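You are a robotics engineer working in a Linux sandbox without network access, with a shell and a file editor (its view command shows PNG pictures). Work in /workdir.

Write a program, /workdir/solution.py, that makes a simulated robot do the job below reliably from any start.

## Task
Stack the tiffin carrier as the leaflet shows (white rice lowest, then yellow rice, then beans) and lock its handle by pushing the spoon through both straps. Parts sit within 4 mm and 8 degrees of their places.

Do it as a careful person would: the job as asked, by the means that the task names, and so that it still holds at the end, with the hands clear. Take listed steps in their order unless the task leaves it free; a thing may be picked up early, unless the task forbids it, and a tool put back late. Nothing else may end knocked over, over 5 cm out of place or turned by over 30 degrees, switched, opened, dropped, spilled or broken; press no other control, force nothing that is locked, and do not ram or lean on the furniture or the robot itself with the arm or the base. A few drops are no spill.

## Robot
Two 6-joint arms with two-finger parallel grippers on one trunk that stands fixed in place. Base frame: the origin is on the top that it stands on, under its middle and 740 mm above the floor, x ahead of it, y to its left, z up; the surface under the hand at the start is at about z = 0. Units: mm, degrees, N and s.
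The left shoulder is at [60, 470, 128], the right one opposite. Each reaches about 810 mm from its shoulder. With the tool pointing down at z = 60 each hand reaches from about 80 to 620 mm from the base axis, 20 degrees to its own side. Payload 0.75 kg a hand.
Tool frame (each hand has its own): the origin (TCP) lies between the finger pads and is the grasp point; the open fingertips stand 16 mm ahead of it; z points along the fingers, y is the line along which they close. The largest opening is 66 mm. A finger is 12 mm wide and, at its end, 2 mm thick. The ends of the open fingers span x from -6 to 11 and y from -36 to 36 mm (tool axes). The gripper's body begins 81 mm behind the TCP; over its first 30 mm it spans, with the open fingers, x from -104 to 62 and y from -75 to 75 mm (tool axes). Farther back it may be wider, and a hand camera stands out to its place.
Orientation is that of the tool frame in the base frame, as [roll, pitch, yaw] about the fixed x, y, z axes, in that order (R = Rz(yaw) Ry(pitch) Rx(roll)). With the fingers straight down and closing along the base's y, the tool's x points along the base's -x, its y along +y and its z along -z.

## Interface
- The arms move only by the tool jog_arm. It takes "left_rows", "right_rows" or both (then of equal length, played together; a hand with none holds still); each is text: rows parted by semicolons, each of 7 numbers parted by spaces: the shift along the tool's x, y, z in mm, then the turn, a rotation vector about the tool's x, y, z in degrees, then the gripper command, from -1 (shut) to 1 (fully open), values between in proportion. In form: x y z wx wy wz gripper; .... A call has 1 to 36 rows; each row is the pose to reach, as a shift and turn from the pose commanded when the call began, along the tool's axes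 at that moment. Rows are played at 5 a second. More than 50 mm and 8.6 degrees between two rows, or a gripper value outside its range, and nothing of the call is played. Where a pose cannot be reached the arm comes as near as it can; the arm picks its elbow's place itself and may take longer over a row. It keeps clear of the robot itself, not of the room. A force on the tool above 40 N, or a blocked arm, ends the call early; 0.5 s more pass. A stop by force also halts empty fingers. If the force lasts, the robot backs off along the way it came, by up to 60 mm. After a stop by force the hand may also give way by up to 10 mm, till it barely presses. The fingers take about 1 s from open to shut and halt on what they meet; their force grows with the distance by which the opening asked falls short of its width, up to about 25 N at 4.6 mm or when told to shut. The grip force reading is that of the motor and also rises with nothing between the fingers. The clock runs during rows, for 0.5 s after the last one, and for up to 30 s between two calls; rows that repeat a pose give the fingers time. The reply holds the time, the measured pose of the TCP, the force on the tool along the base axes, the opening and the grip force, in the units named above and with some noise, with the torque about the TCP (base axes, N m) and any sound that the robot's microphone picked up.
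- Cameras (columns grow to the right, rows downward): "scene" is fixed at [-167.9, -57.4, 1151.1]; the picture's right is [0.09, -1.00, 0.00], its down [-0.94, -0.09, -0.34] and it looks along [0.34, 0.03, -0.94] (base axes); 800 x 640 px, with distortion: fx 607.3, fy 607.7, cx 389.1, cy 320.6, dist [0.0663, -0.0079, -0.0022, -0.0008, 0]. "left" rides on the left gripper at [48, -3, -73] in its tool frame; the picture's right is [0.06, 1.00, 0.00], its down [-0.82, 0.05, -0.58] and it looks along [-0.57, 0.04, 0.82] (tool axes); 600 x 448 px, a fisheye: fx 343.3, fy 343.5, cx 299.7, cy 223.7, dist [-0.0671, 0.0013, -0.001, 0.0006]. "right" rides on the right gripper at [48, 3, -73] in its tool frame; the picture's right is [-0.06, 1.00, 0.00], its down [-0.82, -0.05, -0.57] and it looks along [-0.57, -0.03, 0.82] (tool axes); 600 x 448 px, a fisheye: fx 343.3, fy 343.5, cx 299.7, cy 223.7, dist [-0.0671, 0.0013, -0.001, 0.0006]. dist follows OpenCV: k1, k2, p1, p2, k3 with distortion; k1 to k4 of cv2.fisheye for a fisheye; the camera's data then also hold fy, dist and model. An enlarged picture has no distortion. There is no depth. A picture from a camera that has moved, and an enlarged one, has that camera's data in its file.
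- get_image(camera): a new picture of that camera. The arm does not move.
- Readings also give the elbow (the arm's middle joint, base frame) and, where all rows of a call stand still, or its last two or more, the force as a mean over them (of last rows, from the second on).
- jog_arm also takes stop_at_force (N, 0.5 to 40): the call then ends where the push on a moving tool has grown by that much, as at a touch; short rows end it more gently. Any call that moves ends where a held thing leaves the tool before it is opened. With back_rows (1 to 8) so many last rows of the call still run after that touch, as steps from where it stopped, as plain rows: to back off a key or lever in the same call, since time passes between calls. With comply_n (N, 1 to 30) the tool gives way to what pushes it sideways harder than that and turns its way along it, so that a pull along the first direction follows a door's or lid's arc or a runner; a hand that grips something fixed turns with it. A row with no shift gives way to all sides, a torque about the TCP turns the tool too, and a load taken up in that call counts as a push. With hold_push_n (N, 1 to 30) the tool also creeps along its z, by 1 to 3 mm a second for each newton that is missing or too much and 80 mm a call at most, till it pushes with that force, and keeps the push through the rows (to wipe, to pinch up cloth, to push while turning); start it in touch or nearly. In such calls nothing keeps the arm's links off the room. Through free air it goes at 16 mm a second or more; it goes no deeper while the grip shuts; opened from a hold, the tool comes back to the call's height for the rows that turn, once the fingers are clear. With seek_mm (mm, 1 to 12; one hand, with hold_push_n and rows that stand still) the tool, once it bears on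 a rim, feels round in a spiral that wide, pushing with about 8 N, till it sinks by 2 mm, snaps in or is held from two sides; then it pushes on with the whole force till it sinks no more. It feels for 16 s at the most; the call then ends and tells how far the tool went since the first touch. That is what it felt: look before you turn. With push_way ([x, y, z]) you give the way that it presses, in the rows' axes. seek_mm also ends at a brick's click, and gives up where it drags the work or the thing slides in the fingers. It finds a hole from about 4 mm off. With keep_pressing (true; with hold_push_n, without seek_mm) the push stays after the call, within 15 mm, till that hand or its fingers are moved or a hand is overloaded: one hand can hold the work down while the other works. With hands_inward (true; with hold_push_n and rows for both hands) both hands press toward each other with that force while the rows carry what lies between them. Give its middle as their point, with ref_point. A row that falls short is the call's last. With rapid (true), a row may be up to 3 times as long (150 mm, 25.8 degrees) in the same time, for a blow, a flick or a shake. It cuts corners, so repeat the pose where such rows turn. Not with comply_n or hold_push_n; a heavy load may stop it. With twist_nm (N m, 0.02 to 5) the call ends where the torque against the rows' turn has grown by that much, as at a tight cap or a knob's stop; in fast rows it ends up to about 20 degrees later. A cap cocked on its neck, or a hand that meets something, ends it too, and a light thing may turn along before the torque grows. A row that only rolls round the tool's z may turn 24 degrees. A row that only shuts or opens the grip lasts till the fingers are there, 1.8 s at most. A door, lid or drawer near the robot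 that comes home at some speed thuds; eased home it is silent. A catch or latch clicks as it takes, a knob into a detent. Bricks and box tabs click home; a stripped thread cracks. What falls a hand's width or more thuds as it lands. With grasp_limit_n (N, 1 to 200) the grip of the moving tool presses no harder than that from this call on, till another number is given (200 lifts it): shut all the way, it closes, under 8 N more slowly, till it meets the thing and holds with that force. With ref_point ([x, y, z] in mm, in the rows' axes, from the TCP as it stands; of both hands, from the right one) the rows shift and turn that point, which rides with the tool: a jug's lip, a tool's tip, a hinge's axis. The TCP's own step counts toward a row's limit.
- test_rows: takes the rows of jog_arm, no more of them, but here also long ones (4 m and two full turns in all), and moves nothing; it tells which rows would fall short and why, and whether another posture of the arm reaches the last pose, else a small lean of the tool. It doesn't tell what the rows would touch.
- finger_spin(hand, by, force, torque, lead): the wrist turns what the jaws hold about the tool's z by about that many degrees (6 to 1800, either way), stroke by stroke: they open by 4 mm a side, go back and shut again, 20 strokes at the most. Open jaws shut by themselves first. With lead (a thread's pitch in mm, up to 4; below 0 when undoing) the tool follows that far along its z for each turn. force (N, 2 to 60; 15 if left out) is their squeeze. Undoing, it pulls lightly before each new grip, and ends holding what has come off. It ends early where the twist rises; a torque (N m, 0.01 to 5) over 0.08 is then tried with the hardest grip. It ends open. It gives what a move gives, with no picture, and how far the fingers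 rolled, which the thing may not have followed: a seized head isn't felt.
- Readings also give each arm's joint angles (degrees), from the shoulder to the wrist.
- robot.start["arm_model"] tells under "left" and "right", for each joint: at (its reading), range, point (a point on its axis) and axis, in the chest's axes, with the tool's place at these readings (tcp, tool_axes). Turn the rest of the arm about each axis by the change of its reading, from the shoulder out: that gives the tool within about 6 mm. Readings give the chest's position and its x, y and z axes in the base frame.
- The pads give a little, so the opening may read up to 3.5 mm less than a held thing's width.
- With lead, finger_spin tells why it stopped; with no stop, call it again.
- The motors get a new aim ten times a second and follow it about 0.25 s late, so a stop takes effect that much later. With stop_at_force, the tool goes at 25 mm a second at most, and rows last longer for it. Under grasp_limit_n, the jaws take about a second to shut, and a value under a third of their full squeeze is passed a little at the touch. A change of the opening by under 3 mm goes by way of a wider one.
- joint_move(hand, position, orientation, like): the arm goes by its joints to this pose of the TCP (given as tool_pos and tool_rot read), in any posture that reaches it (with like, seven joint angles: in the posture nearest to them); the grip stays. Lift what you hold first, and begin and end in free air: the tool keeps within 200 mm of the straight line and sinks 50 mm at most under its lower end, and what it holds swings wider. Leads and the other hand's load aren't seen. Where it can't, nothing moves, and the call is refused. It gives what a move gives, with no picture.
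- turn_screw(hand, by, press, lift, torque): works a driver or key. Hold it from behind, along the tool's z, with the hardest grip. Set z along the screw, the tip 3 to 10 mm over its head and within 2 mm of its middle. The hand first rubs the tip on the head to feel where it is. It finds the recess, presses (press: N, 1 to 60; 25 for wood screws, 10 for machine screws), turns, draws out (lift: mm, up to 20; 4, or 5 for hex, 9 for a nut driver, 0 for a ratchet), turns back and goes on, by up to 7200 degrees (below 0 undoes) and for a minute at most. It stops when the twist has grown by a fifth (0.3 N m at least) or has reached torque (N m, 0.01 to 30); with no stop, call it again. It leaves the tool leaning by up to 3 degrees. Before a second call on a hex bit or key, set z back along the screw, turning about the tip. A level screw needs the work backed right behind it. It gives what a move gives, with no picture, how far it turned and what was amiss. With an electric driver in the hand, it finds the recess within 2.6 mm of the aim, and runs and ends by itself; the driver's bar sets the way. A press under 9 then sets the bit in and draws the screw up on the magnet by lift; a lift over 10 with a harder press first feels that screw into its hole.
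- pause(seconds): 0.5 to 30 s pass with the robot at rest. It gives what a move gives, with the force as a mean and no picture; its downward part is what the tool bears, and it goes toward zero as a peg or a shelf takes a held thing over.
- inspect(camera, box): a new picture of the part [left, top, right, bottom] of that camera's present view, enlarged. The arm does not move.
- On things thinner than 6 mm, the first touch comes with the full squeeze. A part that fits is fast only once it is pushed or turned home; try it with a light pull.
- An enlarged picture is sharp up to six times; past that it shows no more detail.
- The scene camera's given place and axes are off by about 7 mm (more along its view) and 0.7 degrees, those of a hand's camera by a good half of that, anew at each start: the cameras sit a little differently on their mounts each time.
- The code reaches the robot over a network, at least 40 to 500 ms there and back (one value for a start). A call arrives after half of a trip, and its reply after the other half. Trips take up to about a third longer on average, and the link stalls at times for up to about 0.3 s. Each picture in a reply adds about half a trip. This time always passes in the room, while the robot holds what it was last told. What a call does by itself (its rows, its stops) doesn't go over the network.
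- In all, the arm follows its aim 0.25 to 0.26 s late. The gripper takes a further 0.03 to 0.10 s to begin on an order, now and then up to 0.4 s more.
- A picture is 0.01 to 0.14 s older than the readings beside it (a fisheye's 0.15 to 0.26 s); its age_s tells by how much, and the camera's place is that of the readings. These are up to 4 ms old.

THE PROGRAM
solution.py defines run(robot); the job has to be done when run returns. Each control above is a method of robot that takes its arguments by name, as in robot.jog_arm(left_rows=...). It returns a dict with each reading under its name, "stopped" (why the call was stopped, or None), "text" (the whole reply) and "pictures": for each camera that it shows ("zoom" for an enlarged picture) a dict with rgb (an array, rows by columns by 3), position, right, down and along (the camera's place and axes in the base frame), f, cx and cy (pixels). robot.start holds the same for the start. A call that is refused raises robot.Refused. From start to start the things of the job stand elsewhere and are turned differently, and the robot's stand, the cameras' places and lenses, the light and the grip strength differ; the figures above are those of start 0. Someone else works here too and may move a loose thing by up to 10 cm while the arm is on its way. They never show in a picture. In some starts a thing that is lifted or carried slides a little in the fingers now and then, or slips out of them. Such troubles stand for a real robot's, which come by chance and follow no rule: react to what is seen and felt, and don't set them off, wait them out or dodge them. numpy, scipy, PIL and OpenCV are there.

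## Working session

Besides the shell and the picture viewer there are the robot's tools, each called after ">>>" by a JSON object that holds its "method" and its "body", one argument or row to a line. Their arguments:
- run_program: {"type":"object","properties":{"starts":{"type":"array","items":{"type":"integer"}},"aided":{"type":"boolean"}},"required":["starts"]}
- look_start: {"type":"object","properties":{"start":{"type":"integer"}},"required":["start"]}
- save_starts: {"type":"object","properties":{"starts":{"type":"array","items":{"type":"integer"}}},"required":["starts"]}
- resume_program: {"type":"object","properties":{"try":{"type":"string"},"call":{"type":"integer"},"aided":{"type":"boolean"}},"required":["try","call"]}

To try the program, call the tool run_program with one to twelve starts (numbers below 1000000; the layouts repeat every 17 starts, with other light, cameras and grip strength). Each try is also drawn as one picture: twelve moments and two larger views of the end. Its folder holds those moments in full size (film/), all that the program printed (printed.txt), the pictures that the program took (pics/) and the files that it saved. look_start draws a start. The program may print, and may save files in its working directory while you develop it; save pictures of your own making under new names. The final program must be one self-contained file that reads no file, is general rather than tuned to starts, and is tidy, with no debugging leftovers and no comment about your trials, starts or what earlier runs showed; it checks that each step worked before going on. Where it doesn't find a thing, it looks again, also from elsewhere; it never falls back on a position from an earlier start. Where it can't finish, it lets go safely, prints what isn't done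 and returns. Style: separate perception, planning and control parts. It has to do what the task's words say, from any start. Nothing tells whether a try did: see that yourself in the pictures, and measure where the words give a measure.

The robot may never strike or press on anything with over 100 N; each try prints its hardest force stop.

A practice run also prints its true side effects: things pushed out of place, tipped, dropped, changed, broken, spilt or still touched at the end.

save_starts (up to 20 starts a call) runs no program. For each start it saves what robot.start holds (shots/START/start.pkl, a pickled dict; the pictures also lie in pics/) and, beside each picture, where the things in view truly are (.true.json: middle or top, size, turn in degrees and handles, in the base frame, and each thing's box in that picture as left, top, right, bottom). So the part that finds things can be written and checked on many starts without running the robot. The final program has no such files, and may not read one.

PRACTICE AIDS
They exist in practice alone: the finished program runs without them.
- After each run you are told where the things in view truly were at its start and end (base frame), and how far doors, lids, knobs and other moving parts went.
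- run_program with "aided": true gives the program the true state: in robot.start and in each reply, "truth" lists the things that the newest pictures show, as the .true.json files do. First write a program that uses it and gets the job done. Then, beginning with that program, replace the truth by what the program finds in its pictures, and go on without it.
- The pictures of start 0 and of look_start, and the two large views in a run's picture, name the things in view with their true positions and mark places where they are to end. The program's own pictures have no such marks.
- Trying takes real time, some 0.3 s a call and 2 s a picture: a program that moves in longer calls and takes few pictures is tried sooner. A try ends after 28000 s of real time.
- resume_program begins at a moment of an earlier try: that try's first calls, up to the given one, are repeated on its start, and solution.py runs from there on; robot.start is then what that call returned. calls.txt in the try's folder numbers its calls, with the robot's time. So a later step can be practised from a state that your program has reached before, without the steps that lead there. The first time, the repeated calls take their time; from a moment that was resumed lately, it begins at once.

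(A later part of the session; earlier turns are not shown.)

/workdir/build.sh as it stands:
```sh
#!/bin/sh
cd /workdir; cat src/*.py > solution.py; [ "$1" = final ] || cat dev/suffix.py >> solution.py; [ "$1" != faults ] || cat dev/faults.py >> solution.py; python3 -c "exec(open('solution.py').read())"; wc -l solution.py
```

```bash
cd /workdir; cat src/25_kin.py src/30_fit.py; sed -n 1,150p src/40_room.py
```

```text
# ----------------------------------------------------------------------------
# Geometry: the arms
# ----------------------------------------------------------------------------

SHOULDERS = {"left": np.array([60.0, 470.0, 128.0]), "right": np.array([60.0, -470.0, 128.0])}
ELBOW = np.array([59.55, 0.0, 300.0])
FOREARM_LENGTH, HAND_LENGTH = 300.0, 199.7
JOINT_AXES = (Z, Y, Y, X, Y, X)
FLANGE = shift(HAND_LENGTH, 0, 0) @ pose([[0, 0, 1], [0, 1, 0], [-1, 0, 0]])
JOINT_LOW = np.array([-165, -80, -64, -110, 12, -162])
JOINT_HIGH = np.array([165, 66, 78, 110, 120, 162])
JOINT_LEVERS = np.array([8.0, 8.0, 6.0, 4.0, 4.0, 2.2])   # about the most that one degree moves anything


def joint_frames(hand, q):
    T, frames = shift(*SHOULDERS[hand]), []
    for index, (axis, angle) in enumerate(zip(JOINT_AXES, q)):
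        if index in (2, 3):
            T = T @ shift(*(ELBOW if index == 2 else FOREARM_LENGTH * X))
        T = T @ turn(axis, angle)
        frames.append(T)
    return frames


def tool_pose(hand, q):
    return joint_frames(hand, q)[-1] @ FLANGE


def joint_steps(hand, q):
    """Columns: the step of the tool, in the base frame, for one degree of each joint."""
    return np.array([carry_step(T)[:, 3:] @ axis for T, axis in zip(joint_frames(hand, q), JOINT_AXES)]).T


def joints(hand, T):
    """Joint angles for a tool pose; out of reach, the elbow comes out straight."""
    wrist = T[:3, 3] - HAND_LENGTH * T[:3, 2] - SHOULDERS[hand]
    upper, crook = norm(ELBOW), np.arctan2(ELBOW[0], ELBOW[2])
    bend = np.arccos(np.clip((wrist @ wrist - upper ** 2 - FOREARM_LENGTH ** 2) / (2 * upper * FOREARM_LENGTH), -1, 1))
    lift = (np.arctan2(np.hypot(*wrist[:2]), wrist[2]) - crook
            - np.arctan2(FOREARM_LENGTH * np.sin(bend), upper + FOREARM_LENGTH * np.cos(bend)))
    q = [heading(wrist), np.degrees(lift), np.degrees(bend + crook) - 90]
    R = (turn(Z, q[0]) @ turn(Y, q[1] + q[2]))[:3, :3].T @ T[:3, :3] @ FLANGE[:3, :3].T
    return np.r_[q, np.degrees([np.arctan2(R[1, 0], -R[2, 0]), np.arccos(np.clip(R[0, 0], -1, 1)),
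                                np.arctan2(R[0, 1], R[0, 2])])]


def joint_margin(q):
    return float(np.minimum(q - JOINT_LOW, JOINT_HIGH - q).min())


def arm_bodies(hand, q, opening):
    """The fingers, palm, forearm and upper arm as (shape, pose)."""
    frames = joint_frames(hand, q)
    tool = frames[-1] @ FLANGE
    return [(finger_shape(round(opening)), tool), (PALM, tool), (FOREARM, frames[2]), (UPPER_ARM, frames[1])]


def other(hand):
    return HANDS[1 - HANDS.index(hand)]


# ----------------------------------------------------------------------------
# Perception: pictures and edge fitting
# ----------------------------------------------------------------------------

class Picture:
    """One camera picture with its lens model."""

    def __init__(self, data):
        self.rgb = np.ascontiguousarray(data["rgb"])
        self.size = np.array(self.rgb.shape[1::-1])
        self.focal = np.array([data["f"], data.get("fy", data["f"])], float)
        self.centre = np.array([data["cx"], data["cy"]], float)
        self.fisheye = data.get("model") == "fisheye"
        self.dist = np.array(data.get("dist", [0, 0]), float)
        axes = np.array([data["right"], data["down"], data["along"]], float).T
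        self.given_pose = pose(Rotation.from_matrix(axes).as_matrix(), data["position"])
        self._slopes = None

    def project(self, points):
        """Pixels of points in the camera's frame."""
        radial = np.hypot(points[..., 0], points[..., 1]) + 1e-9
        if self.fisheye:
            angle = np.arctan2(radial, points[..., 2])
            reach = angle * (1 + sum(k * angle ** (2 * i + 2) for i, k in enumerate(self.dist)))
        else:
            reach = np.minimum(radial / np.maximum(points[..., 2], 1e-3), 3.0)
            reach = reach * (1 + self.dist[0] * reach ** 2 + self.dist[1] * reach ** 4)
        return self.centre + self.focal * points[..., :2] * (reach / radial)[..., None]

    def shows(self, pixels, border=3):
        inside = ((pixels > border) & (pixels < self.size - 1 - border)).all(-1)
        if self.fisheye:
            inside &= np.linalg.norm(pixels - self.centre, axis=-1) < 0.54 * self.size[0]
        return inside

    def sample(self, image, pixels):
        pixels = pixels.astype(np.float32)
        return cv2.remap(image, pixels[..., 0], pixels[..., 1], cv2.INTER_LINEAR, borderMode=cv2.BORDER_REPLICATE)

    def slopes(self):
        """Gradients of brightness and of two colour contrasts."""
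        if self._slopes is None:
            r, g, b = np.log(self.rgb.astype(np.float32) + 20).transpose(2, 0, 1)
            layers = cv2.GaussianBlur(np.dstack([(r + g + b) / 3, b - r, g - (r + b) / 2]), (0, 0), 0.8)
            self._slopes = [cv2.Sobel(layers, -1, dx, 1 - dx, scale=1 / 8) for dx in (1, 0)]
        return self._slopes


class EdgeSearch:
    """The picture's edges found across each visible edge point of a posed shape.

    Offsets are in mm at the thing, and `rates` tells how a step of the shape
    (in its own frame) moves each point across its edge.
    """

    KEPT = 7

    def __init__(self, picture, shape, T, blockers, spread, least=1.5):
        eye = inverse(T)[:3, 3]
        points, tangents = shape.edges(eye)
        seen = apply(T, points)
        keep = picture.shows(picture.project(seen))
        keep[keep] = ~shape.hides(eye, points[keep], -0.15)
        for other, other_T, margin in blockers:
            back = inverse(other_T)
            keep[keep] = ~other.hides(back[:3, 3], apply(back, seen[keep]), margin)
        keep &= np.abs((unit(points - eye) * tangents).sum(1)) < 0.96
        self.points, tangents, seen = points[keep], tangents[keep], seen[keep]
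        self.count = len(seen)
        if self.count < 12:
            self.count = 0
            return
        self.pixels = picture.project(seen)
        by_axis = np.stack([picture.project(seen + 0.1 * axis) - self.pixels for axis in T[:3, :3].T], 2) * 10
        run = np.einsum("nij,nj->ni", by_axis, tangents)
        self.normals = unit(run)[:, ::-1] * [1, -1]
        across = np.einsum("ni,nij->nj", self.normals, by_axis)
        self.scale = np.linalg.norm(across, axis=1)
        across = unit(across)
        self.rates = np.c_[across, np.cross(self.points, across) * np.radians(1)]
        self.doubt = np.sqrt(np.einsum("ni,ij,nj->n", self.rates, spread, self.rates))
        self._find_edges(picture, run, np.clip(3 * self.doubt, least, 45) + 2 / self.scale)

    def _find_edges(self, picture, run, reach):
        half = int(min((reach * self.scale).max(), 160)) + 2
        steps = np.arange(-half, half + 1)
        line = self.pixels[:, None] + steps[None, :, None] * self.normals[:, None]
        nx, ny = self.normals.T[:, :, None, None]
        stride = unit(run) * np.clip(0.5 * np.linalg.norm(run, axis=1), 1.0, 4.0)[:, None]
        across, power = 0, 0
        for k in (-1, 0, 1):
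            gx, gy = (picture.sample(s, line + k * stride[:, None]) for s in picture.slopes())
            across = across + (gx * nx + gy * ny) / 3
            power = power + (gx ** 2 + gy ** 2).sum(2) / 3
        strength = np.linalg.norm(across, axis=2)
        weight = (strength ** 2 / (power + 1e-9)) ** 3 * strength ** 2 / (strength ** 2 + 0.012 ** 2)
        weight *= 0.75 + 0.25 * strength / (strength + 0.05)
        before, here, after = strength[:, :-2], strength[:, 1:-1], strength[:, 2:]
        offsets = (steps[1:-1] + 0.5 * (before - after) / np.minimum(before - 2 * here + after, -1e-9))
        offsets /= self.scale[:, None]
        peak = (here > before) & (here >= after) & picture.shows(line[:, 1:-1], 2) & (np.abs(offsets) < reach[:, None])
        weight = np.where(peak, weight[:, 1:-1], 0)
        best = np.argsort(-weight, axis=1)[:, :self.KEPT]
        self.weights = np.take_along_axis(weight, best, 1)
        self.offsets = np.where(self.weights > 0, np.take_along_axis(offsets, best, 1), 1e3)
        self.reach = reach

    def _votes(self, moved, blur):
        """Each found edge's vote for points that have moved so far."""
        return self.weights * np.exp(-0.5 * ((self.offsets - moved[..., None]) / blur[:, None]) ** 2)

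    def _blur(self, blur):
        return np.maximum(blur, 0.8 / self.scale)

    def support(self, step, blur=0.35):
        """For each point, from 0 to 1, how well an edge of the picture lies on it."""
        return self._votes(self.rates @ step, self._blur(blur)).max(1)

    def scores(self, steps, blur):
        """Summed support of many steps at once, less what clutter gives by chance."""
        blur = self._blur(blur)
        grid = np.linspace(-1, 1, int(np.clip(4 * (self.reach / blur).max(), 21, 241)))
        table = self._votes(grid[:, None] * self.reach, blur).max(2)
        table -= 0.7 * table.mean(0)
        table[[0, -1]] = 0
        index = np.clip(((steps @ self.rates.T) / self.reach + 1) * (len(grid) - 1) / 2 + 0.5, 0, len(grid) - 1)
        return table[index.astype(int), np.arange(self.count)].sum(1)

    def equations(self, step, blur):
        """Weighted normal equations that draw the points to their nearest edges."""
        blur = self._blur(blur)
        votes = self._votes(self.rates @ step, blur)
        best = votes.argmax(1)[:, None]
        weight = np.take_along_axis(votes, best, 1)[:, 0] / (8 * blur ** 2)
        target = np.take_along_axis(self.offsets, best, 1)[:, 0]
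        return (self.rates.T * weight) @ self.rates, self.rates.T @ (weight * target)


class Fit:
    """The pose of a shape in a camera's frame, from the edges in its pictures.

    `spread` is the covariance of the guess, as a step in the shape's frame.
    `blockers` are (shape, pose in the camera's frame, margin) that may hide it.
    `surprise` tells by how many standard deviations the fit departs from the guess.
    """

    def __init__(self, pictures, shape, guess, spread, blockers=()):
        self.T, self.quality, self.count, self.surprise = guess, 0.0, 0, 0.0
        self.information = np.zeros((6, 6))
        spread = spread + np.diag([1e-4] * 6)
        stiffness = np.linalg.inv(spread)
        window = spread
        for stage in range(4):
            searches = [EdgeSearch(p, shape, self.T, blockers, window) for p in pictures]
            searches = [s for s in searches if s.count]
            if not searches:
                return
            home = to_step(inverse(self.T) @ guess)
            if stage < 2:
                starts, blur = self._hunt(searches, window, home, stiffness)
            else:
                starts, blur = [np.zeros(6)], 0.6
            settled = [self._settle(searches, start, blur, home, stiffness) for start in starts]
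            _, step, self.information, pull = max(settled, key=lambda s: s[0])
            self.T = self.T @ from_step(step)
            window = np.linalg.inv(stiffness + self.information / (250 if stage == 0 else 10))
        moved = to_step(inverse(guess) @ self.T)
        self.surprise = np.sqrt(moved @ stiffness @ moved)
        self.pull = pull - self.information @ step
        self.points = np.concatenate([s.points for s in searches])
        self.support = np.concatenate([s.support(step) for s in searches])
        self.count, self.quality = len(self.support), float(self.support.mean())

    @staticmethod
    def _hunt(searches, window, home, stiffness):
        """Random search, from coarse to fine, for the few most promising steps."""
        random = np.random.default_rng(0)
        root = np.linalg.cholesky(window)
        doubt = np.sqrt(np.mean(np.concatenate([s.doubt for s in searches]) ** 2))
        steps = random.normal(size=(2500, 6)) @ root.T
        steps[0] = 0
        rates = np.concatenate([s.rates for s in searches])
        blur = max(doubt / 4, 0.4)
        for _ in range(4):
            score = sum(s.scores(steps, blur) for s in searches)
            score -= np.einsum("ni,ij,nj->n", steps - home, stiffness, steps - home)
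            best = steps[np.argsort(-score)[:60]]
            jitter = np.linalg.inv(np.linalg.inv(window) * 4 + rates.T @ rates / len(rates) / (0.6 * blur) ** 2)
            steps = np.r_[best, np.repeat(best, 20, 0) + random.normal(size=(1200, 6)) @ np.linalg.cholesky(jitter).T]
            blur = max(blur * 0.65, 0.4)
        starts = []
        for step in best:
            if len(starts) < 8 and all(np.abs(rates @ (step - other)).mean() > 0.7 * blur for other in starts):
                starts.append(step)
        return starts, blur * 1.3

    @staticmethod
    def _settle(searches, step, blur, home, stiffness):
        for blur in np.r_[np.geomspace(blur, 0.3, 8), [0.3] * 3]:
            information, pull = map(sum, zip(*(s.equations(step, blur) for s in searches)))
            step = np.linalg.solve(information + stiffness, pull + stiffness @ home)
        score = sum(s.support(step).sum() for s in searches) - (step - home) @ stiffness @ (step - home)
        return score, step, information, pull


# ----------------------------------------------------------------------------
# Perception: the state of the room
# ----------------------------------------------------------------------------

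def variance(*sigmas):
    return np.diag(np.square(np.ravel(sigmas)))


def about(T, spread):
    """A covariance of steps in frame T, as one of steps in T's parent."""
    return carry_step(T) @ spread @ carry_step(T).T


def level(T, spread):
    """A covariance of steps along the base's axes, as one of steps in frame T."""
    return about(pose(T[:3, :3].T), spread)


def read_pose(reply, hand):
    rotation = Rotation.from_euler("xyz", reply[hand + "_tool_rot"], degrees=True)
    return pose(rotation.as_matrix(), reply[hand + "_tool_pos"])


MOVED = variance(12, 12, 0, 0, 0, 8)      # a thing shoved along the table


class Room:
    """Kalman filter over the poses of the things and the errors of the arms.

    Each arm's true joints differ from their readings by a fixed offset and a
    play that changes with posture, and its camera sits off its given mount.
    A thing's pose is kept in the base frame, or in what carries it: a hand or the frame.
    """

    OFFSET = variance(1.2, 1.2, 1.2, 2.0, 2.0, 4.0)
    PLAY = variance(0.4, 0.4, 0.4, 0.6, 0.6, 0.8)
    MOUNT = variance(4.0, 4.0, 4.0, 0.5, 0.5, 0.5)
    FIT_FLOOR = variance(0.25, 0.25, 0.25, 0.2, 0.2, 0.2)

    def __init__(self, start):
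        keys = [(hand, kind) for hand in HANDS for kind in ("offset", "play", "mount")] + list(SHAPES)
        self.slot = {key: slice(6 * i, 6 * i + 6) for i, key in enumerate(keys)}
        self.cov = np.zeros((6 * len(keys),) * 2)
        self.poses, self.holder = {}, {}
        self.q, self.offset, self.play, self.mount, self.given_mount, self.opening = {}, {}, {}, {}, {}, {}
        for hand in HANDS:
            tool = read_pose(start, hand)
            self.q[hand], self.offset[hand], self.play[hand] = joints(hand, tool), np.zeros(6), np.zeros(6)
            self.mount[hand] = self.given_mount[hand] = inverse(tool) @ Picture(start["pictures"][hand]).given_pose
            self.opening[hand] = start[hand + "_grip_width"]
            for kind, spread in (("offset", self.OFFSET), ("play", self.PLAY), ("mount", self.MOUNT)):
                self.loosen((hand, kind), spread)

    def loosen(self, key, spread):
        self.cov[self.slot[key], self.slot[key]] += spread

    def read(self, hand, tool):
        """Take a new reading of a tool's pose."""
        q = joints(hand, tool)
        moved, self.q[hand] = np.abs(q - self.q[hand]), q
        keep, slot = np.exp(-norm(moved) / 80), self.slot[hand, "play"]
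        self.play[hand] = self.play[hand] * keep
        self.cov[slot] *= keep
        self.cov[:, slot] *= keep
        self.loosen((hand, "play"), self.PLAY * (1 - keep ** 2) + variance(np.minimum(moved, 0.3) / 2))

    def read_reply(self, reply):
        for hand in HANDS:
            self.read(hand, read_pose(reply, hand))
            self.opening[hand] = max(reply[hand + "_grip_width"], 0)

    def joints(self, hand):
        return self.q[hand] + self.offset[hand] + self.play[hand]

    def tool(self, hand):
        return tool_pose(hand, self.joints(hand))

    def camera(self, hand):
        return self.tool(hand) @ self.mount[hand]

    def pose(self, name):
        if name in HANDS:
            return self.tool(name)
        return self.pose(self.holder[name]) @ self.poses[name] if name in self.holder else self.poses[name]

    def body(self, name):
        """Shape and pose of a thing, or of the fingers of a hand."""
        return (finger_shape(round(self.opening[name])) if name in HANDS else SHAPES[name]), self.pose(name)

    def skin(self, name):
        return apply(self.pose(name), SHAPES[name].skin)

    def stack(self):
        """The parts that ride in the frame, the lowest first."""
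        return [part.name for part in PARTS if self.holder.get(part.name) == "frame"]

    def things(self, but=()):
        return [self.body(name) for name in self.poses if name not in but] + [(STAND, np.eye(4))]

    def arm(self, hand):
        return arm_bodies(hand, self.joints(hand), self.opening[hand])

    def _rates(self, name):
        """How the state's errors move a thing or a hand, as a step in the base frame."""
        rates = self._rates(self.holder[name]) if name in self.holder else np.zeros((6, len(self.cov)))
        if name in HANDS:
            rates[:, self.slot[name, "offset"]] = joint_steps(name, self.joints(name))
            rates[:, self.slot[name, "play"]] = rates[:, self.slot[name, "offset"]]
        else:
            rates[:, self.slot[name]] = carry_step(self.pose(name))
        return rates

    def _seen_rates(self, hand, name):
        rates = self._rates(name) - self._rates(hand)
        rates[:, self.slot[hand, "mount"]] -= carry_step(self.camera(hand))
        return carry_step(inverse(self.pose(name))) @ rates

    def spread(self, hand, name):
        """Covariance of a thing's pose as a hand's camera should see it."""
        H = self._seen_rates(hand, name)
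        return H @ self.cov @ H.T

    def _blockers(self, hand, name):
        """What may hide a thing from a hand's camera, in that camera's frame."""
        bodies = [(*body, 0.6) for body in self.things(but=(name, "leaflet", "block"))]
        bodies += [(*body, 3.0) for body in self.arm(other(hand))]
        if name != hand:
            bodies.append((*self.body(hand), 1.5))
        back = inverse(self.camera(hand))
        shape, T = self.body(name)
        middle, radius = apply(back @ T, (shape.low + shape.high) / 2), norm(shape.high - shape.low) / 2
        near = []
        for shape, T, margin in bodies:
            centre = apply(back @ T, (shape.low + shape.high) / 2)
            nearest = middle * np.clip(centre @ middle / (middle @ middle), 0, 1)
            if norm(centre - nearest) < radius + norm(shape.high - shape.low) / 2:
                near.append((shape, back @ T, margin))
        return near

    def fit(self, hand, name, picture, spread, guess=None):
        """Fit a thing in a hand's picture, within a spread round a guess or round where it is believed to be."""
        shape, T = self.body(name)
        guess = inverse(self.camera(hand)) @ T if guess is None else guess
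        return Fit([picture], shape, guess, spread + variance([0.4] * 3 + [0.3] * 3), self._blockers(hand, name))

    def update(self, hand, name, fit):
        """Take in where a hand's camera has seen a thing."""
        soften = np.linalg.inv(np.eye(6) + fit.information @ about(shift(*fit.points.mean(0)), self.FIT_FLOOR))
        information, pull = soften @ fit.information, soften @ fit.pull
        applied = np.zeros(len(self.cov))
```

```bash
cd /workdir; ./build.sh final; cp solution.py /tmp/final_027.py; md5sum solution.py
```

```text
2336 solution.py
edcb707b7de712a6098fb76c077a9772  solution.py
```

>>> {"method": "run_program", "body": {
  "starts": [1022,1024,1028,1031,1032,1033,1034,1036,1037,1040,1042,1046]
}}

```text
start 1022: the program ran to its end; ended at 572 s after 372 calls; force stops 0; side effects: none; picture: runs/027_start1022/film.png
truly, at the start (base frame, mm): tiffin carrier frame middle [393.0, 138.0, 92.0], turned 102.0 degrees; deep tiffin tier middle [159.0, -52.0, 29.0], turned 80.0 degrees; medium tiffin tier middle [266.0, 472.0, 25.0], turned -158.0 degrees; shallow tiffin tier middle [203.0, 165.0, 21.0], turned 22.0 degrees; tiffin lid middle [308.0, -100.0, 12.0], turned 0.0 degrees; carrier handle middle [242.0, 312.0, 29.0], turned 141.0 degrees; locking spoon middle [64.0, -258.0, 23.0], turned -93.0 degrees; leaflet middle [528.0, -236.0, 133.0], turned -95.0 degrees; spoon block middle [63.0, -265.0, 12.0], turned -93.0 degrees
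truly, at the end (base frame, mm): tiffin carrier frame middle [394.0, 137.0, 92.0], turned 102.0 degrees; deep tiffin tier middle [395.0, 137.0, 32.0], turned -78.0 degrees; medium tiffin tier middle [396.0, 137.0, 82.0], turned 102.0 degrees; shallow tiffin tier middle [395.0, 137.0, 124.0], turned 102.0 degrees; tiffin lid middle [395.0, 138.0, 153.0], turned -78.0 degrees; carrier handle middle [394.0, 139.0, 194.0], turned 102.0 degrees; locking spoon middle [393.0, 150.0, 167.0], turned 102.0 degrees; leaflet middle [528.0, -236.0, 133.0], turned -95.0 degrees; spoon block middle [63.0, -267.0, 12.0], turned -93.0 degrees
The carrier is stacked and locked.

start 1024: the program ran to its end; ended at 835 s after 444 calls; force stops 0; side effects: none; picture: runs/027_start1024/film.png
truly, at the start (base frame, mm): tiffin carrier frame middle [359.0, 40.0, 92.0], turned 166.0 degrees; deep tiffin tier middle [200.0, -96.0, 29.0], turned -98.0 degrees; medium tiffin tier middle [468.0, 377.0, 25.0], turned 64.0 degrees; shallow tiffin tier middle [279.0, 286.0, 21.0], turned 131.0 degrees; tiffin lid middle [374.0, -184.0, 12.0], turned -178.0 degrees; carrier handle middle [484.0, 159.0, 29.0], turned 95.0 degrees; locking spoon middle [264.0, -348.0, 23.0], turned -77.0 degrees; spoon block middle [265.0, -355.0, 12.0], turned -77.0 degrees; leaflet middle [658.0, -228.0, 133.0], turned -91.0 degrees
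truly, at the end (base frame, mm): tiffin carrier frame middle [359.0, 41.0, 92.0], turned 166.0 degrees; deep tiffin tier middle [358.0, 42.0, 32.0], turned 166.0 degrees; medium tiffin tier middle [359.0, 41.0, 82.0], turned -14.0 degrees; shallow tiffin tier middle [360.0, 41.0, 124.0], turned -14.0 degrees; tiffin lid middle [359.0, 40.0, 153.0], turned 6.0 degrees; carrier handle middle [360.0, 41.0, 194.0], turned -14.0 degrees; locking spoon middle [346.0, 45.0, 167.0], turned 166.0 degrees; spoon block middle [265.0, -355.0, 12.0], turned -77.0 degrees
The carrier is stacked and locked.

start 1028: the program ran to its end; ended at 860 s after 418 calls; force stops 0; side effects: none; picture: runs/027_start1028/film.png
truly, at the start (base frame, mm): tiffin carrier frame middle [277.0, 141.0, 92.0], turned -77.0 degrees; deep tiffin tier middle [387.0, -53.0, 29.0], turned -152.0 degrees; medium tiffin tier middle [360.0, 469.0, 25.0], turned 172.0 degrees; shallow tiffin tier middle [469.0, 120.0, 21.0], turned 29.0 degrees; tiffin lid middle [312.0, -250.0, 12.0], turned -137.0 degrees; carrier handle middle [253.0, 302.0, 29.0], turned 15.0 degrees; locking spoon middle [142.0, -152.0, 23.0], turned -98.0 degrees; spoon block middle [141.0, -159.0, 12.0], turned -98.0 degrees; leaflet middle [612.0, -202.0, 133.0], turned -90.0 degrees
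truly, at the end (base frame, mm): tiffin carrier frame middle [277.0, 140.0, 92.0], turned -77.0 degrees; deep tiffin tier middle [278.0, 138.0, 32.0], turned 104.0 degrees; medium tiffin tier middle [279.0, 139.0, 82.0], turned 103.0 degrees; shallow tiffin tier middle [278.0, 140.0, 124.0], turned -77.0 degrees; tiffin lid middle [277.0, 140.0, 153.0], turned 100.0 degrees; carrier handle middle [279.0, 139.0, 194.0], turned -77.0 degrees; locking spoon middle [275.0, 152.0, 167.0], turned 103.0 degrees
Trouble with the handle: the handle is not where it was
Trouble with the spoon: the right hand cannot put the spoon down as it holds it
The carrier is stacked and locked.

start 1031: the program ran to its end; ended at 571 s after 242 calls; force stops 0; side effects: none; picture: runs/027_start1031/film.png
truly, at the start (base frame, mm): tiffin carrier frame middle [335.0, 187.0, 92.0], turned 13.0 degrees; deep tiffin tier middle [292.0, 29.0, 29.0], turned -171.0 degrees; medium tiffin tier middle [405.0, 522.0, 25.0], turned -177.0 degrees; shallow tiffin tier middle [229.0, 338.0, 21.0], turned -91.0 degrees; tiffin lid middle [355.0, -178.0, 12.0], turned -58.0 degrees; carrier handle middle [464.0, 347.0, 29.0], turned -83.0 degrees; locking spoon middle [132.0, -142.0, 23.0], turned -117.0 degrees; spoon block middle [129.0, -148.0, 12.0], turned -117.0 degrees; leaflet middle [620.0, -246.0, 133.0], turned -99.0 degrees
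truly, at the end (base frame, mm): tiffin carrier frame middle [333.0, 190.0, 92.0], turned 11.0 degrees; deep tiffin tier middle [335.0, 190.0, 32.0], turned 11.0 degrees; medium tiffin tier middle [335.0, 190.0, 82.0], turned -168.0 degrees; shallow tiffin tier middle [393.0, 326.0, 21.0], turned -93.0 degrees; tiffin lid middle [355.0, -178.0, 12.0], turned -58.0 degrees; carrier handle middle [464.0, 347.0, 29.0], turned -83.0 degrees; locking spoon middle [132.0, -142.0, 23.0], turned -117.0 degrees
Trouble with the beans: the left arm was stopped: stopped in row 15 (left hand): the held thing left the tool; the commanded pose is now the measured one
Trouble with the beans: the beans catches in the carrier
Trouble with the beans: the beans is not to be seen in the carrier
Trouble with the beans: no grip takes the beans to the carrier
Trouble with the beans: no grip takes the beans to the carrier
Trouble with the beans: no grip takes the beans to the carrier
Trouble with the beans: no grip takes the beans to the carrier
Trouble with the beans: no grip takes the beans to the carrier
Trouble with the beans: no grip takes the beans to the carrier
Trouble with the beans: no grip takes the beans to the carrier
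Trouble with the beans: no grip takes the beans to the carrier
Trouble with the beans: no grip takes the beans to the carrier
Giving up: the beans could not be brought into the carrier
Not in the carrier: beans, lid, handle, spoon

start 1032: the program ran to its end; ended at 533 s after 367 calls; force stops 0; side effects: none; picture: runs/027_start1032/film.png
truly, at the start (base frame, mm): tiffin carrier frame middle [180.0, -15.0, 92.0], turned -11.0 degrees; deep tiffin tier middle [497.0, 143.0, 29.0], turned 101.0 degrees; medium tiffin tier middle [502.0, 346.0, 25.0], turned 90.0 degrees; shallow tiffin tier middle [310.0, 241.0, 21.0], turned -155.0 degrees; tiffin lid middle [420.0, -85.0, 12.0], turned 173.0 degrees; carrier handle middle [348.0, 103.0, 29.0], turned 6.0 degrees; locking spoon middle [284.0, -215.0, 23.0], turned -113.0 degrees; spoon block middle [281.0, -222.0, 12.0], turned -113.0 degrees; leaflet middle [647.0, -183.0, 133.0], turned -94.0 degrees
truly, at the end (base frame, mm): tiffin carrier frame middle [181.0, -18.0, 92.0], turned -12.0 degrees; deep tiffin tier middle [180.0, -18.0, 32.0], turned -12.0 degrees; medium tiffin tier middle [180.0, -19.0, 82.0], turned -12.0 degrees; shallow tiffin tier middle [181.0, -19.0, 124.0], turned 168.0 degrees; tiffin lid middle [181.0, -19.0, 153.0], turned 25.0 degrees; carrier handle middle [180.0, -19.0, 194.0], turned -12.0 degrees; locking spoon middle [193.0, -22.0, 167.0], turned -12.0 degrees; spoon block middle [280.0, -222.0, 12.0], turned -114.0 degrees
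The carrier is stacked and locked.

start 1033: the program ran to its end; ended at 745 s after 486 calls; force stops 0; side effects: none; picture: runs/027_start1033/film.png
truly, at the start (base frame, mm): tiffin carrier frame middle [499.0, 26.0, 92.0], turned -84.0 degrees; deep tiffin tier middle [170.0, -124.0, 29.0], turned -43.0 degrees; medium tiffin tier middle [236.0, 342.0, 25.0], turned 85.0 degrees; shallow tiffin tier middle [282.0, 112.0, 21.0], turned 86.0 degrees; tiffin lid middle [381.0, -358.0, 12.0], turned -48.0 degrees; carrier handle middle [405.0, 291.0, 29.0], turned 126.0 degrees; locking spoon middle [240.0, -398.0, 23.0], turned -109.0 degrees; leaflet middle [584.0, -310.0, 133.0], turned -88.0 degrees; spoon block middle [237.0, -404.0, 12.0], turned -109.0 degrees
truly, at the end (base frame, mm): tiffin carrier frame middle [499.0, 26.0, 92.0], turned -84.0 degrees; deep tiffin tier middle [500.0, 26.0, 32.0], turned -84.0 degrees; medium tiffin tier middle [499.0, 26.0, 82.0], turned -84.0 degrees; shallow tiffin tier middle [499.0, 25.0, 124.0], turned 95.0 degrees; tiffin lid middle [499.0, 25.0, 153.0], turned 47.0 degrees; carrier handle middle [500.0, 26.0, 194.0], turned 97.0 degrees; locking spoon middle [498.0, 38.0, 167.0], turned 96.0 degrees; spoon block middle [237.0, -405.0, 12.0], turned -109.0 degrees; leaflet middle [584.0, -310.0, 133.0], turned -88.0 degrees
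The carrier is stacked and locked.

start 1034: the program ran to its end; ended at 683 s after 452 calls; force stops 0; side effects: none; picture: runs/027_start1034/film.png
truly, at the start (base frame, mm): tiffin carrier frame middle [270.0, 76.0, 92.0], turned 2.0 degrees; deep tiffin tier middle [152.0, -121.0, 29.0], turned 13.0 degrees; medium tiffin tier middle [224.0, 399.0, 25.0], turned -159.0 degrees; shallow tiffin tier middle [130.0, 236.0, 21.0], turned 103.0 degrees; tiffin lid middle [316.0, -336.0, 12.0], turned -93.0 degrees; carrier handle middle [431.0, 122.0, 29.0], turned -178.0 degrees; locking spoon middle [183.0, -333.0, 23.0], turned -69.0 degrees; leaflet middle [563.0, -215.0, 133.0], turned -92.0 degrees; spoon block middle [185.0, -340.0, 12.0], turned -69.0 degrees
truly, at the end (base frame, mm): tiffin carrier frame middle [258.0, -2.0, 92.0], turned -3.0 degrees; deep tiffin tier middle [257.0, -3.0, 32.0], turned -3.0 degrees; medium tiffin tier middle [257.0, -3.0, 82.0], turned -3.0 degrees; shallow tiffin tier middle [257.0, -3.0, 124.0], turned -3.0 degrees; tiffin lid middle [257.0, -2.0, 153.0], turned -170.0 degrees; carrier handle middle [257.0, -3.0, 194.0], turned 177.0 degrees; locking spoon middle [270.0, -4.0, 167.0], turned -4.0 degrees; spoon block middle [184.0, -333.0, 12.0], turned -69.0 degrees; leaflet middle [563.0, -215.0, 133.0], turned -92.0 degrees
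Trouble with the spoon: the spoon has slid toward the fingertips
The carrier is stacked and locked.

start 1036: the program ran to its end; ended at 614 s after 384 calls; force stops 0; side effects: none; picture: runs/027_start1036/film.png
truly, at the start (base frame, mm): tiffin carrier frame middle [401.0, -5.0, 92.0], turned -112.0 degrees; deep tiffin tier middle [412.0, -397.0, 29.0], turned -16.0 degrees; medium tiffin tier middle [323.0, 440.0, 25.0], turned 71.0 degrees; shallow tiffin tier middle [223.0, -6.0, 21.0], turned 104.0 degrees; tiffin lid middle [401.0, -190.0, 12.0], turned 16.0 degrees; carrier handle middle [158.0, 166.0, 29.0], turned 32.0 degrees; locking spoon middle [286.0, -196.0, 23.0], turned -95.0 degrees; spoon block middle [286.0, -203.0, 12.0], turned -95.0 degrees; leaflet middle [655.0, -271.0, 133.0], turned -90.0 degrees
truly, at the end (base frame, mm): tiffin carrier frame middle [402.0, -5.0, 92.0], turned -112.0 degrees; deep tiffin tier middle [402.0, -6.0, 32.0], turned 68.0 degrees; medium tiffin tier middle [401.0, -5.0, 82.0], turned -113.0 degrees; shallow tiffin tier middle [401.0, -5.0, 124.0], turned 68.0 degrees; tiffin lid middle [400.0, -4.0, 153.0], turned 83.0 degrees; carrier handle middle [401.0, -4.0, 194.0], turned 68.0 degrees; locking spoon middle [396.0, -17.0, 167.0], turned -112.0 degrees; spoon block middle [285.0, -203.0, 12.0], turned -96.0 degrees
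The carrier is stacked and locked.

start 1037: the program ran to its end; ended at 524 s after 360 calls; force stops 0; side effects: none; picture: runs/027_start1037/film.png
truly, at the start (base frame, mm): tiffin carrier frame middle [229.0, -57.0, 92.0], turned -44.0 degrees; deep tiffin tier middle [328.0, -232.0, 29.0], turned -95.0 degrees; medium tiffin tier middle [278.0, 173.0, 25.0], turned 11.0 degrees; shallow tiffin tier middle [408.0, -34.0, 21.0], turned 143.0 degrees; tiffin lid middle [309.0, -496.0, 12.0], turned 117.0 degrees; carrier handle middle [445.0, 255.0, 29.0], turned 108.0 degrees; locking spoon middle [193.0, -303.0, 23.0], turned -116.0 degrees; leaflet middle [595.0, -393.0, 133.0], turned -91.0 degrees; spoon block middle [190.0, -310.0, 12.0], turned -116.0 degrees
truly, at the end (base frame, mm): tiffin carrier frame middle [229.0, -57.0, 92.0], turned -44.0 degrees; deep tiffin tier middle [229.0, -57.0, 32.0], turned 136.0 degrees; medium tiffin tier middle [229.0, -58.0, 82.0], turned -44.0 degrees; shallow tiffin tier middle [230.0, -57.0, 124.0], turned 136.0 degrees; tiffin lid middle [229.0, -57.0, 153.0], turned 88.0 degrees; carrier handle middle [229.0, -59.0, 194.0], turned 136.0 degrees; locking spoon middle [237.0, -67.0, 167.0], turned -44.0 degrees; spoon block middle [190.0, -310.0, 12.0], turned -116.0 degrees; leaflet middle [595.0, -393.0, 133.0], turned -91.0 degrees
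The carrier is stacked and locked.

start 1040: the program ran to its end; ended at 648 s after 397 calls; force stops 0; side effects: none; picture: runs/027_start1040/film.png
truly, at the start (base frame, mm): tiffin carrier frame middle [406.0, -13.0, 92.0], turned 15.0 degrees; deep tiffin tier middle [227.0, -84.0, 29.0], turned 153.0 degrees; medium tiffin tier middle [484.0, 261.0, 25.0], turned 31.0 degrees; shallow tiffin tier middle [240.0, 141.0, 21.0], turned 124.0 degrees; tiffin lid middle [401.0, -355.0, 12.0], turned -90.0 degrees; carrier handle middle [595.0, 72.0, 29.0], turned -25.0 degrees; locking spoon middle [256.0, -310.0, 23.0], turned -120.0 degrees; spoon block middle [252.0, -316.0, 12.0], turned -120.0 degrees; leaflet middle [604.0, -248.0, 133.0], turned -93.0 degrees
truly, at the end (base frame, mm): tiffin carrier frame middle [406.0, -16.0, 92.0], turned 14.0 degrees; deep tiffin tier middle [405.0, -17.0, 32.0], turned -166.0 degrees; medium tiffin tier middle [406.0, -17.0, 82.0], turned 14.0 degrees; shallow tiffin tier middle [407.0, -18.0, 124.0], turned 14.0 degrees; tiffin lid middle [408.0, -18.0, 153.0], turned -78.0 degrees; carrier handle middle [406.0, -18.0, 194.0], turned 14.0 degrees; locking spoon middle [394.0, -19.0, 167.0], turned -166.0 degrees; spoon block middle [252.0, -316.0, 12.0], turned -121.0 degrees; leaflet middle [604.0, -248.0, 133.0], turned -93.0 degrees
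Trouble with the beans: the beans is not where it was
Trouble with the lid: the right arm does not reach
The carrier is stacked and locked.

start 1042: the program ran to its end; ended at 592 s after 373 calls; force stops 0; side effects: none; picture: runs/027_start1042/film.png
truly, at the start (base frame, mm): tiffin carrier frame middle [252.0, 69.0, 92.0], turned -59.0 degrees; deep tiffin tier middle [206.0, -128.0, 29.0], turned 95.0 degrees; medium tiffin tier middle [379.0, 419.0, 25.0], turned -61.0 degrees; shallow tiffin tier middle [74.0, 232.0, 21.0], turned 60.0 degrees; tiffin lid middle [358.0, -119.0, 12.0], turned 59.0 degrees; carrier handle middle [365.0, 248.0, 29.0], turned 14.0 degrees; locking spoon middle [287.0, -357.0, 23.0], turned -109.0 degrees; leaflet middle [579.0, -233.0, 133.0], turned -92.0 degrees; spoon block middle [284.0, -364.0, 12.0], turned -109.0 degrees
truly, at the end (base frame, mm): tiffin carrier frame middle [252.0, 68.0, 92.0], turned -59.0 degrees; deep tiffin tier middle [252.0, 67.0, 32.0], turned 120.0 degrees; medium tiffin tier middle [252.0, 68.0, 82.0], turned -60.0 degrees; shallow tiffin tier middle [251.0, 68.0, 124.0], turned 120.0 degrees; tiffin lid middle [252.0, 68.0, 153.0], turned 120.0 degrees; carrier handle middle [252.0, 68.0, 194.0], turned -59.0 degrees; locking spoon middle [259.0, 57.0, 167.0], turned -60.0 degrees; spoon block middle [284.0, -364.0, 12.0], turned -108.0 degrees; leaflet middle [579.0, -233.0, 133.0], turned -92.0 degrees
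The carrier is stacked and locked.

start 1046: the program ran to its end; ended at 699 s after 411 calls; force stops 0; side effects: none; picture: runs/027_start1046/film.png
truly, at the start (base frame, mm): tiffin carrier frame middle [425.0, -102.0, 92.0], turned 159.0 degrees; deep tiffin tier middle [168.0, -12.0, 29.0], turned 167.0 degrees; medium tiffin tier middle [273.0, 491.0, 25.0], turned 175.0 degrees; shallow tiffin tier middle [328.0, 330.0, 21.0], turned -101.0 degrees; tiffin lid middle [415.0, -344.0, 12.0], turned 19.0 degrees; carrier handle middle [261.0, 111.0, 29.0], turned 19.0 degrees; locking spoon middle [295.0, -271.0, 23.0], turned -97.0 degrees; spoon block middle [294.0, -278.0, 12.0], turned -97.0 degrees; leaflet middle [651.0, -204.0, 133.0], turned -90.0 degrees
truly, at the end (base frame, mm): tiffin carrier frame middle [426.0, -101.0, 92.0], turned 160.0 degrees; deep tiffin tier middle [426.0, -100.0, 32.0], turned 160.0 degrees; medium tiffin tier middle [427.0, -101.0, 82.0], turned 161.0 degrees; shallow tiffin tier middle [426.0, -101.0, 124.0], turned -19.0 degrees; tiffin lid middle [426.0, -100.0, 153.0], turned 44.0 degrees; carrier handle middle [427.0, -100.0, 194.0], turned -20.0 degrees; locking spoon middle [414.0, -98.0, 167.0], turned 160.0 degrees; spoon block middle [294.0, -278.0, 12.0], turned -97.0 degrees
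The carrier is stacked and locked.
```

View /workdir/runs/027_start1031/film.png

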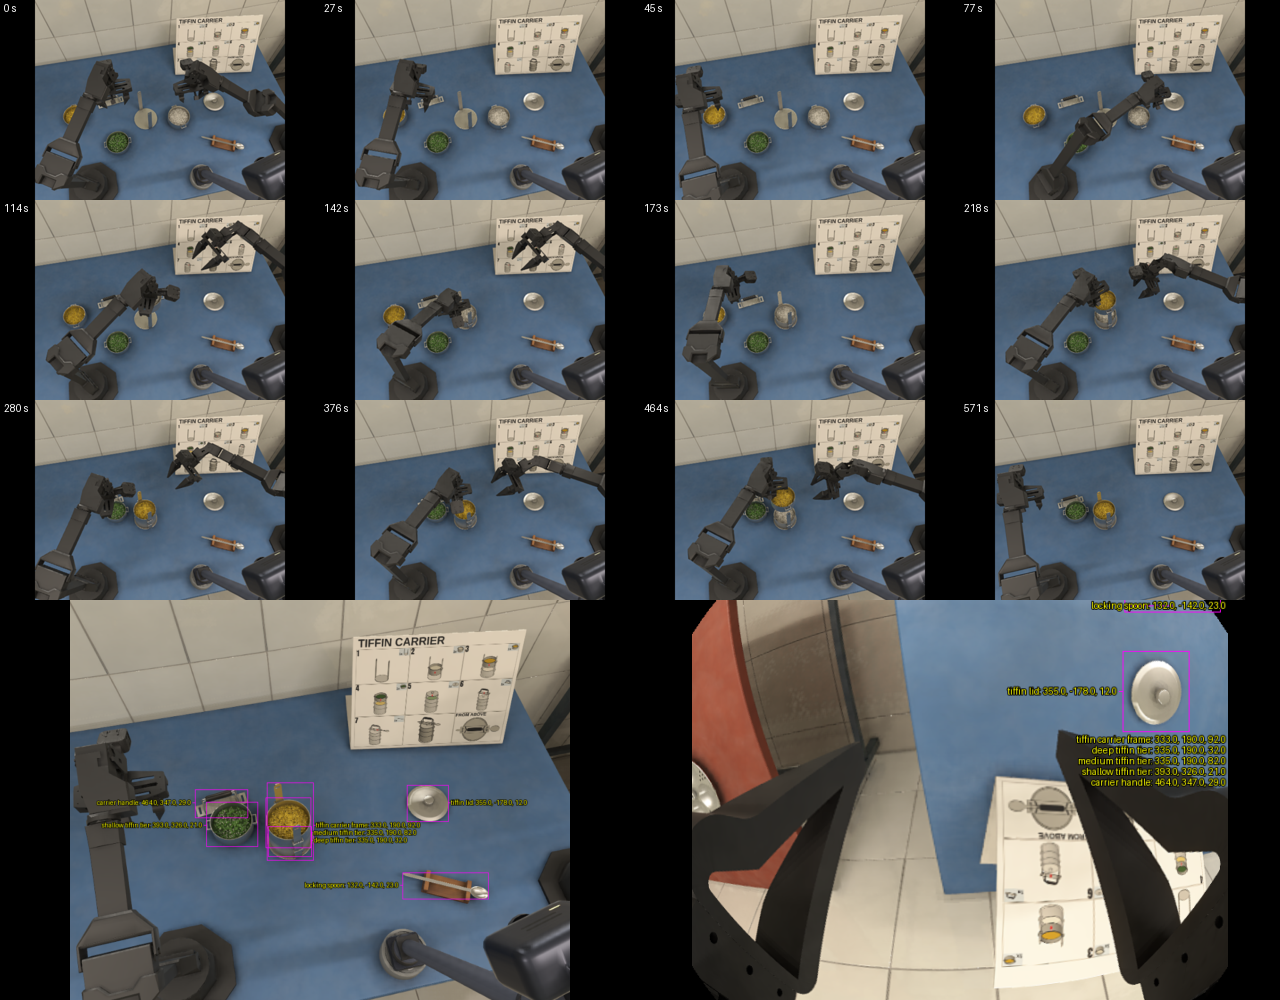

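```bash
cd /workdir; ls runs/027_start1031 runs/027_start1031/film; awk 'NR>=150' runs/027_start1031/calls.txt | cut -c1-110 | head -100
```

```text
runs/027_start1031:
calls.txt
film
film.png
pics
printed.txt
solution.py

runs/027_start1031/film:
00_0s.png
01_27s.png
02_45s.png
03_77s.png
04_114s.png
05_142s.png
06_173s.png
07_218s.png
08_280s.png
09_376s.png
10_464s.png
11_571s.png
150 274.3 s inspect
151 274.9 s inspect
152 279.6 s jog_arm
153 280.5 s joint_move
154 282.2 s jog_arm
155 284.1 s jog_arm
156 285.5 s jog_arm
157 285.7 s inspect
158 294.3 s inspect
159 294.6 s inspect
160 297.2 s inspect
161 331.2 s jog_arm
162 335.1 s jog_arm
163 340.3 s jog_arm
164 340.5 s inspect
165 343.3 s jog_arm
166 343.6 s inspect
167 345.6 s jog_arm
168 345.9 s inspect
169 347.4 s jog_arm
170 347.6 s inspect
171 349.8 s jog_arm
172 356.3 s jog_arm
173 356.6 s inspect
174 358.9 s jog_arm
175 359.1 s inspect
176 361.2 s jog_arm
177 363.1 s jog_arm
178 365.1 s jog_arm
179 367.2 s jog_arm
180 367.4 s inspect
181 376.5 s inspect
182 379.3 s inspect
183 415.7 s jog_arm
184 420.9 s jog_arm
185 426.0 s jog_arm
186 426.2 s inspect
187 428.9 s jog_arm
188 429.3 s inspect
189 431.1 s jog_arm
190 431.4 s inspect
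191 433.4 s jog_arm
192 440.2 s jog_arm
193 440.4 s inspect
194 442.8 s jog_arm
195 443.0 s inspect
196 445.8 s jog_arm
197 446.0 s inspect
198 448.6 s jog_arm
199 448.8 s inspect
200 451.5 s jog_arm
201 451.7 s inspect
202 454.2 s jog_arm
203 454.6 s inspect
204 456.9 s jog_arm
205 457.1 s inspect
206 457.9 s inspect
207 458.3 s inspect
208 460.1 s jog_arm
209 460.3 s inspect
210 460.6 s inspect
211 461.3 s inspect
212 462.1 s inspect
213 463.9 s jog_arm
214 464.1 s inspect
215 467.1 s jog_arm
216 467.3 s inspect
217 468.1 s inspect
218 470.8 s jog_arm
219 471.0 s inspect
220 471.7 s inspect
221 474.6 s jog_arm
222 474.8 s inspect
223 475.6 s inspect
224 478.1 s jog_arm
225 478.4 s inspect
226 479.1 s inspect
227 481.2 s jog_arm
228 483.1 s jog_arm
229 483.4 s inspect
230 486.0 s inspect
231 490.0 s jog_arm
232 490.2 s inspect
233 499.1 s inspect
234 511.9 s inspect
235 518.3 s jog_arm
236 523.9 s jog_arm
237 529.2 s jog_arm
238 529.4 s get_image
239 529.7 s inspect
240 530.3 s inspect
241 565.7 s jog_arm
242 571.0 s jog_arm
```

```bash
cd /workdir; ls runs/027_start1031/pics | grep png | tail -52 | tr '\n' ' '; cat dev/mont.py; grep -n "inspect\|get_image" runs/027_start1031/calls.txt | wc -l; ls runs/027_start1031/pics | grep -c png
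```

```text
168_zoom.png 170_zoom.png 172_zoom.png 176_zoom.png 179_zoom.png 180_zoom.png 187_zoom.png 188_zoom.png 189_zoom.png 191_zoom.png 196_zoom.png 198_zoom.png 200_zoom.png 202_zoom.png 206_zoom.png 208_zoom.png 213_zoom.png 214_zoom.png 216_zoom.png 221_zoom.png 223_zoom.png 225_zoom.png 229_zoom.png 231_zoom.png 233_zoom.png 235_zoom.png 237_zoom.png 239_zoom.png 241_zoom.png 242_zoom.png 243_zoom.png 245_zoom.png 246_zoom.png 247_zoom.png 248_zoom.png 251_zoom.png 253_zoom.png 254_zoom.png 256_zoom.png 257_zoom.png 259_zoom.png 260_zoom.png 262_zoom.png 263_zoom.png 266_zoom.png 267_zoom.png 270_zoom.png 271_zoom.png 272_zoom.png 277_left.png 278_zoom.png 279_zoom.png import cv2,sys,numpy as np
out=sys.argv[1]; cols=int(sys.argv[2]); sc=float(sys.argv[3])
ims=[cv2.imread(f) for f in sys.argv[4:]]
ims=[cv2.resize(i,None,fx=sc,fy=sc,interpolation=cv2.INTER_AREA if sc<1 else cv2.INTER_CUBIC) for i in ims]
H=max(i.shape[0] for i in ims);W=max(i.shape[1] for i in ims)
rows=(len(ims)+cols-1)//cols
M=np.zeros((rows*H,cols*W,3),np.uint8)
for k,(i,f) in enumerate(zip(ims,sys.argv[4:])):
    r,c=divmod(k,cols); M[r*H:r*H+i.shape[0],c*W:c*W+i.shape[1]]=i
    cv2.putText(M,f.split('/')[-1][:-4],(c*W+3,r*H+12),0,0.45,(0,255,255),1)
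cv2.imwrite(out,M)
129
132
```

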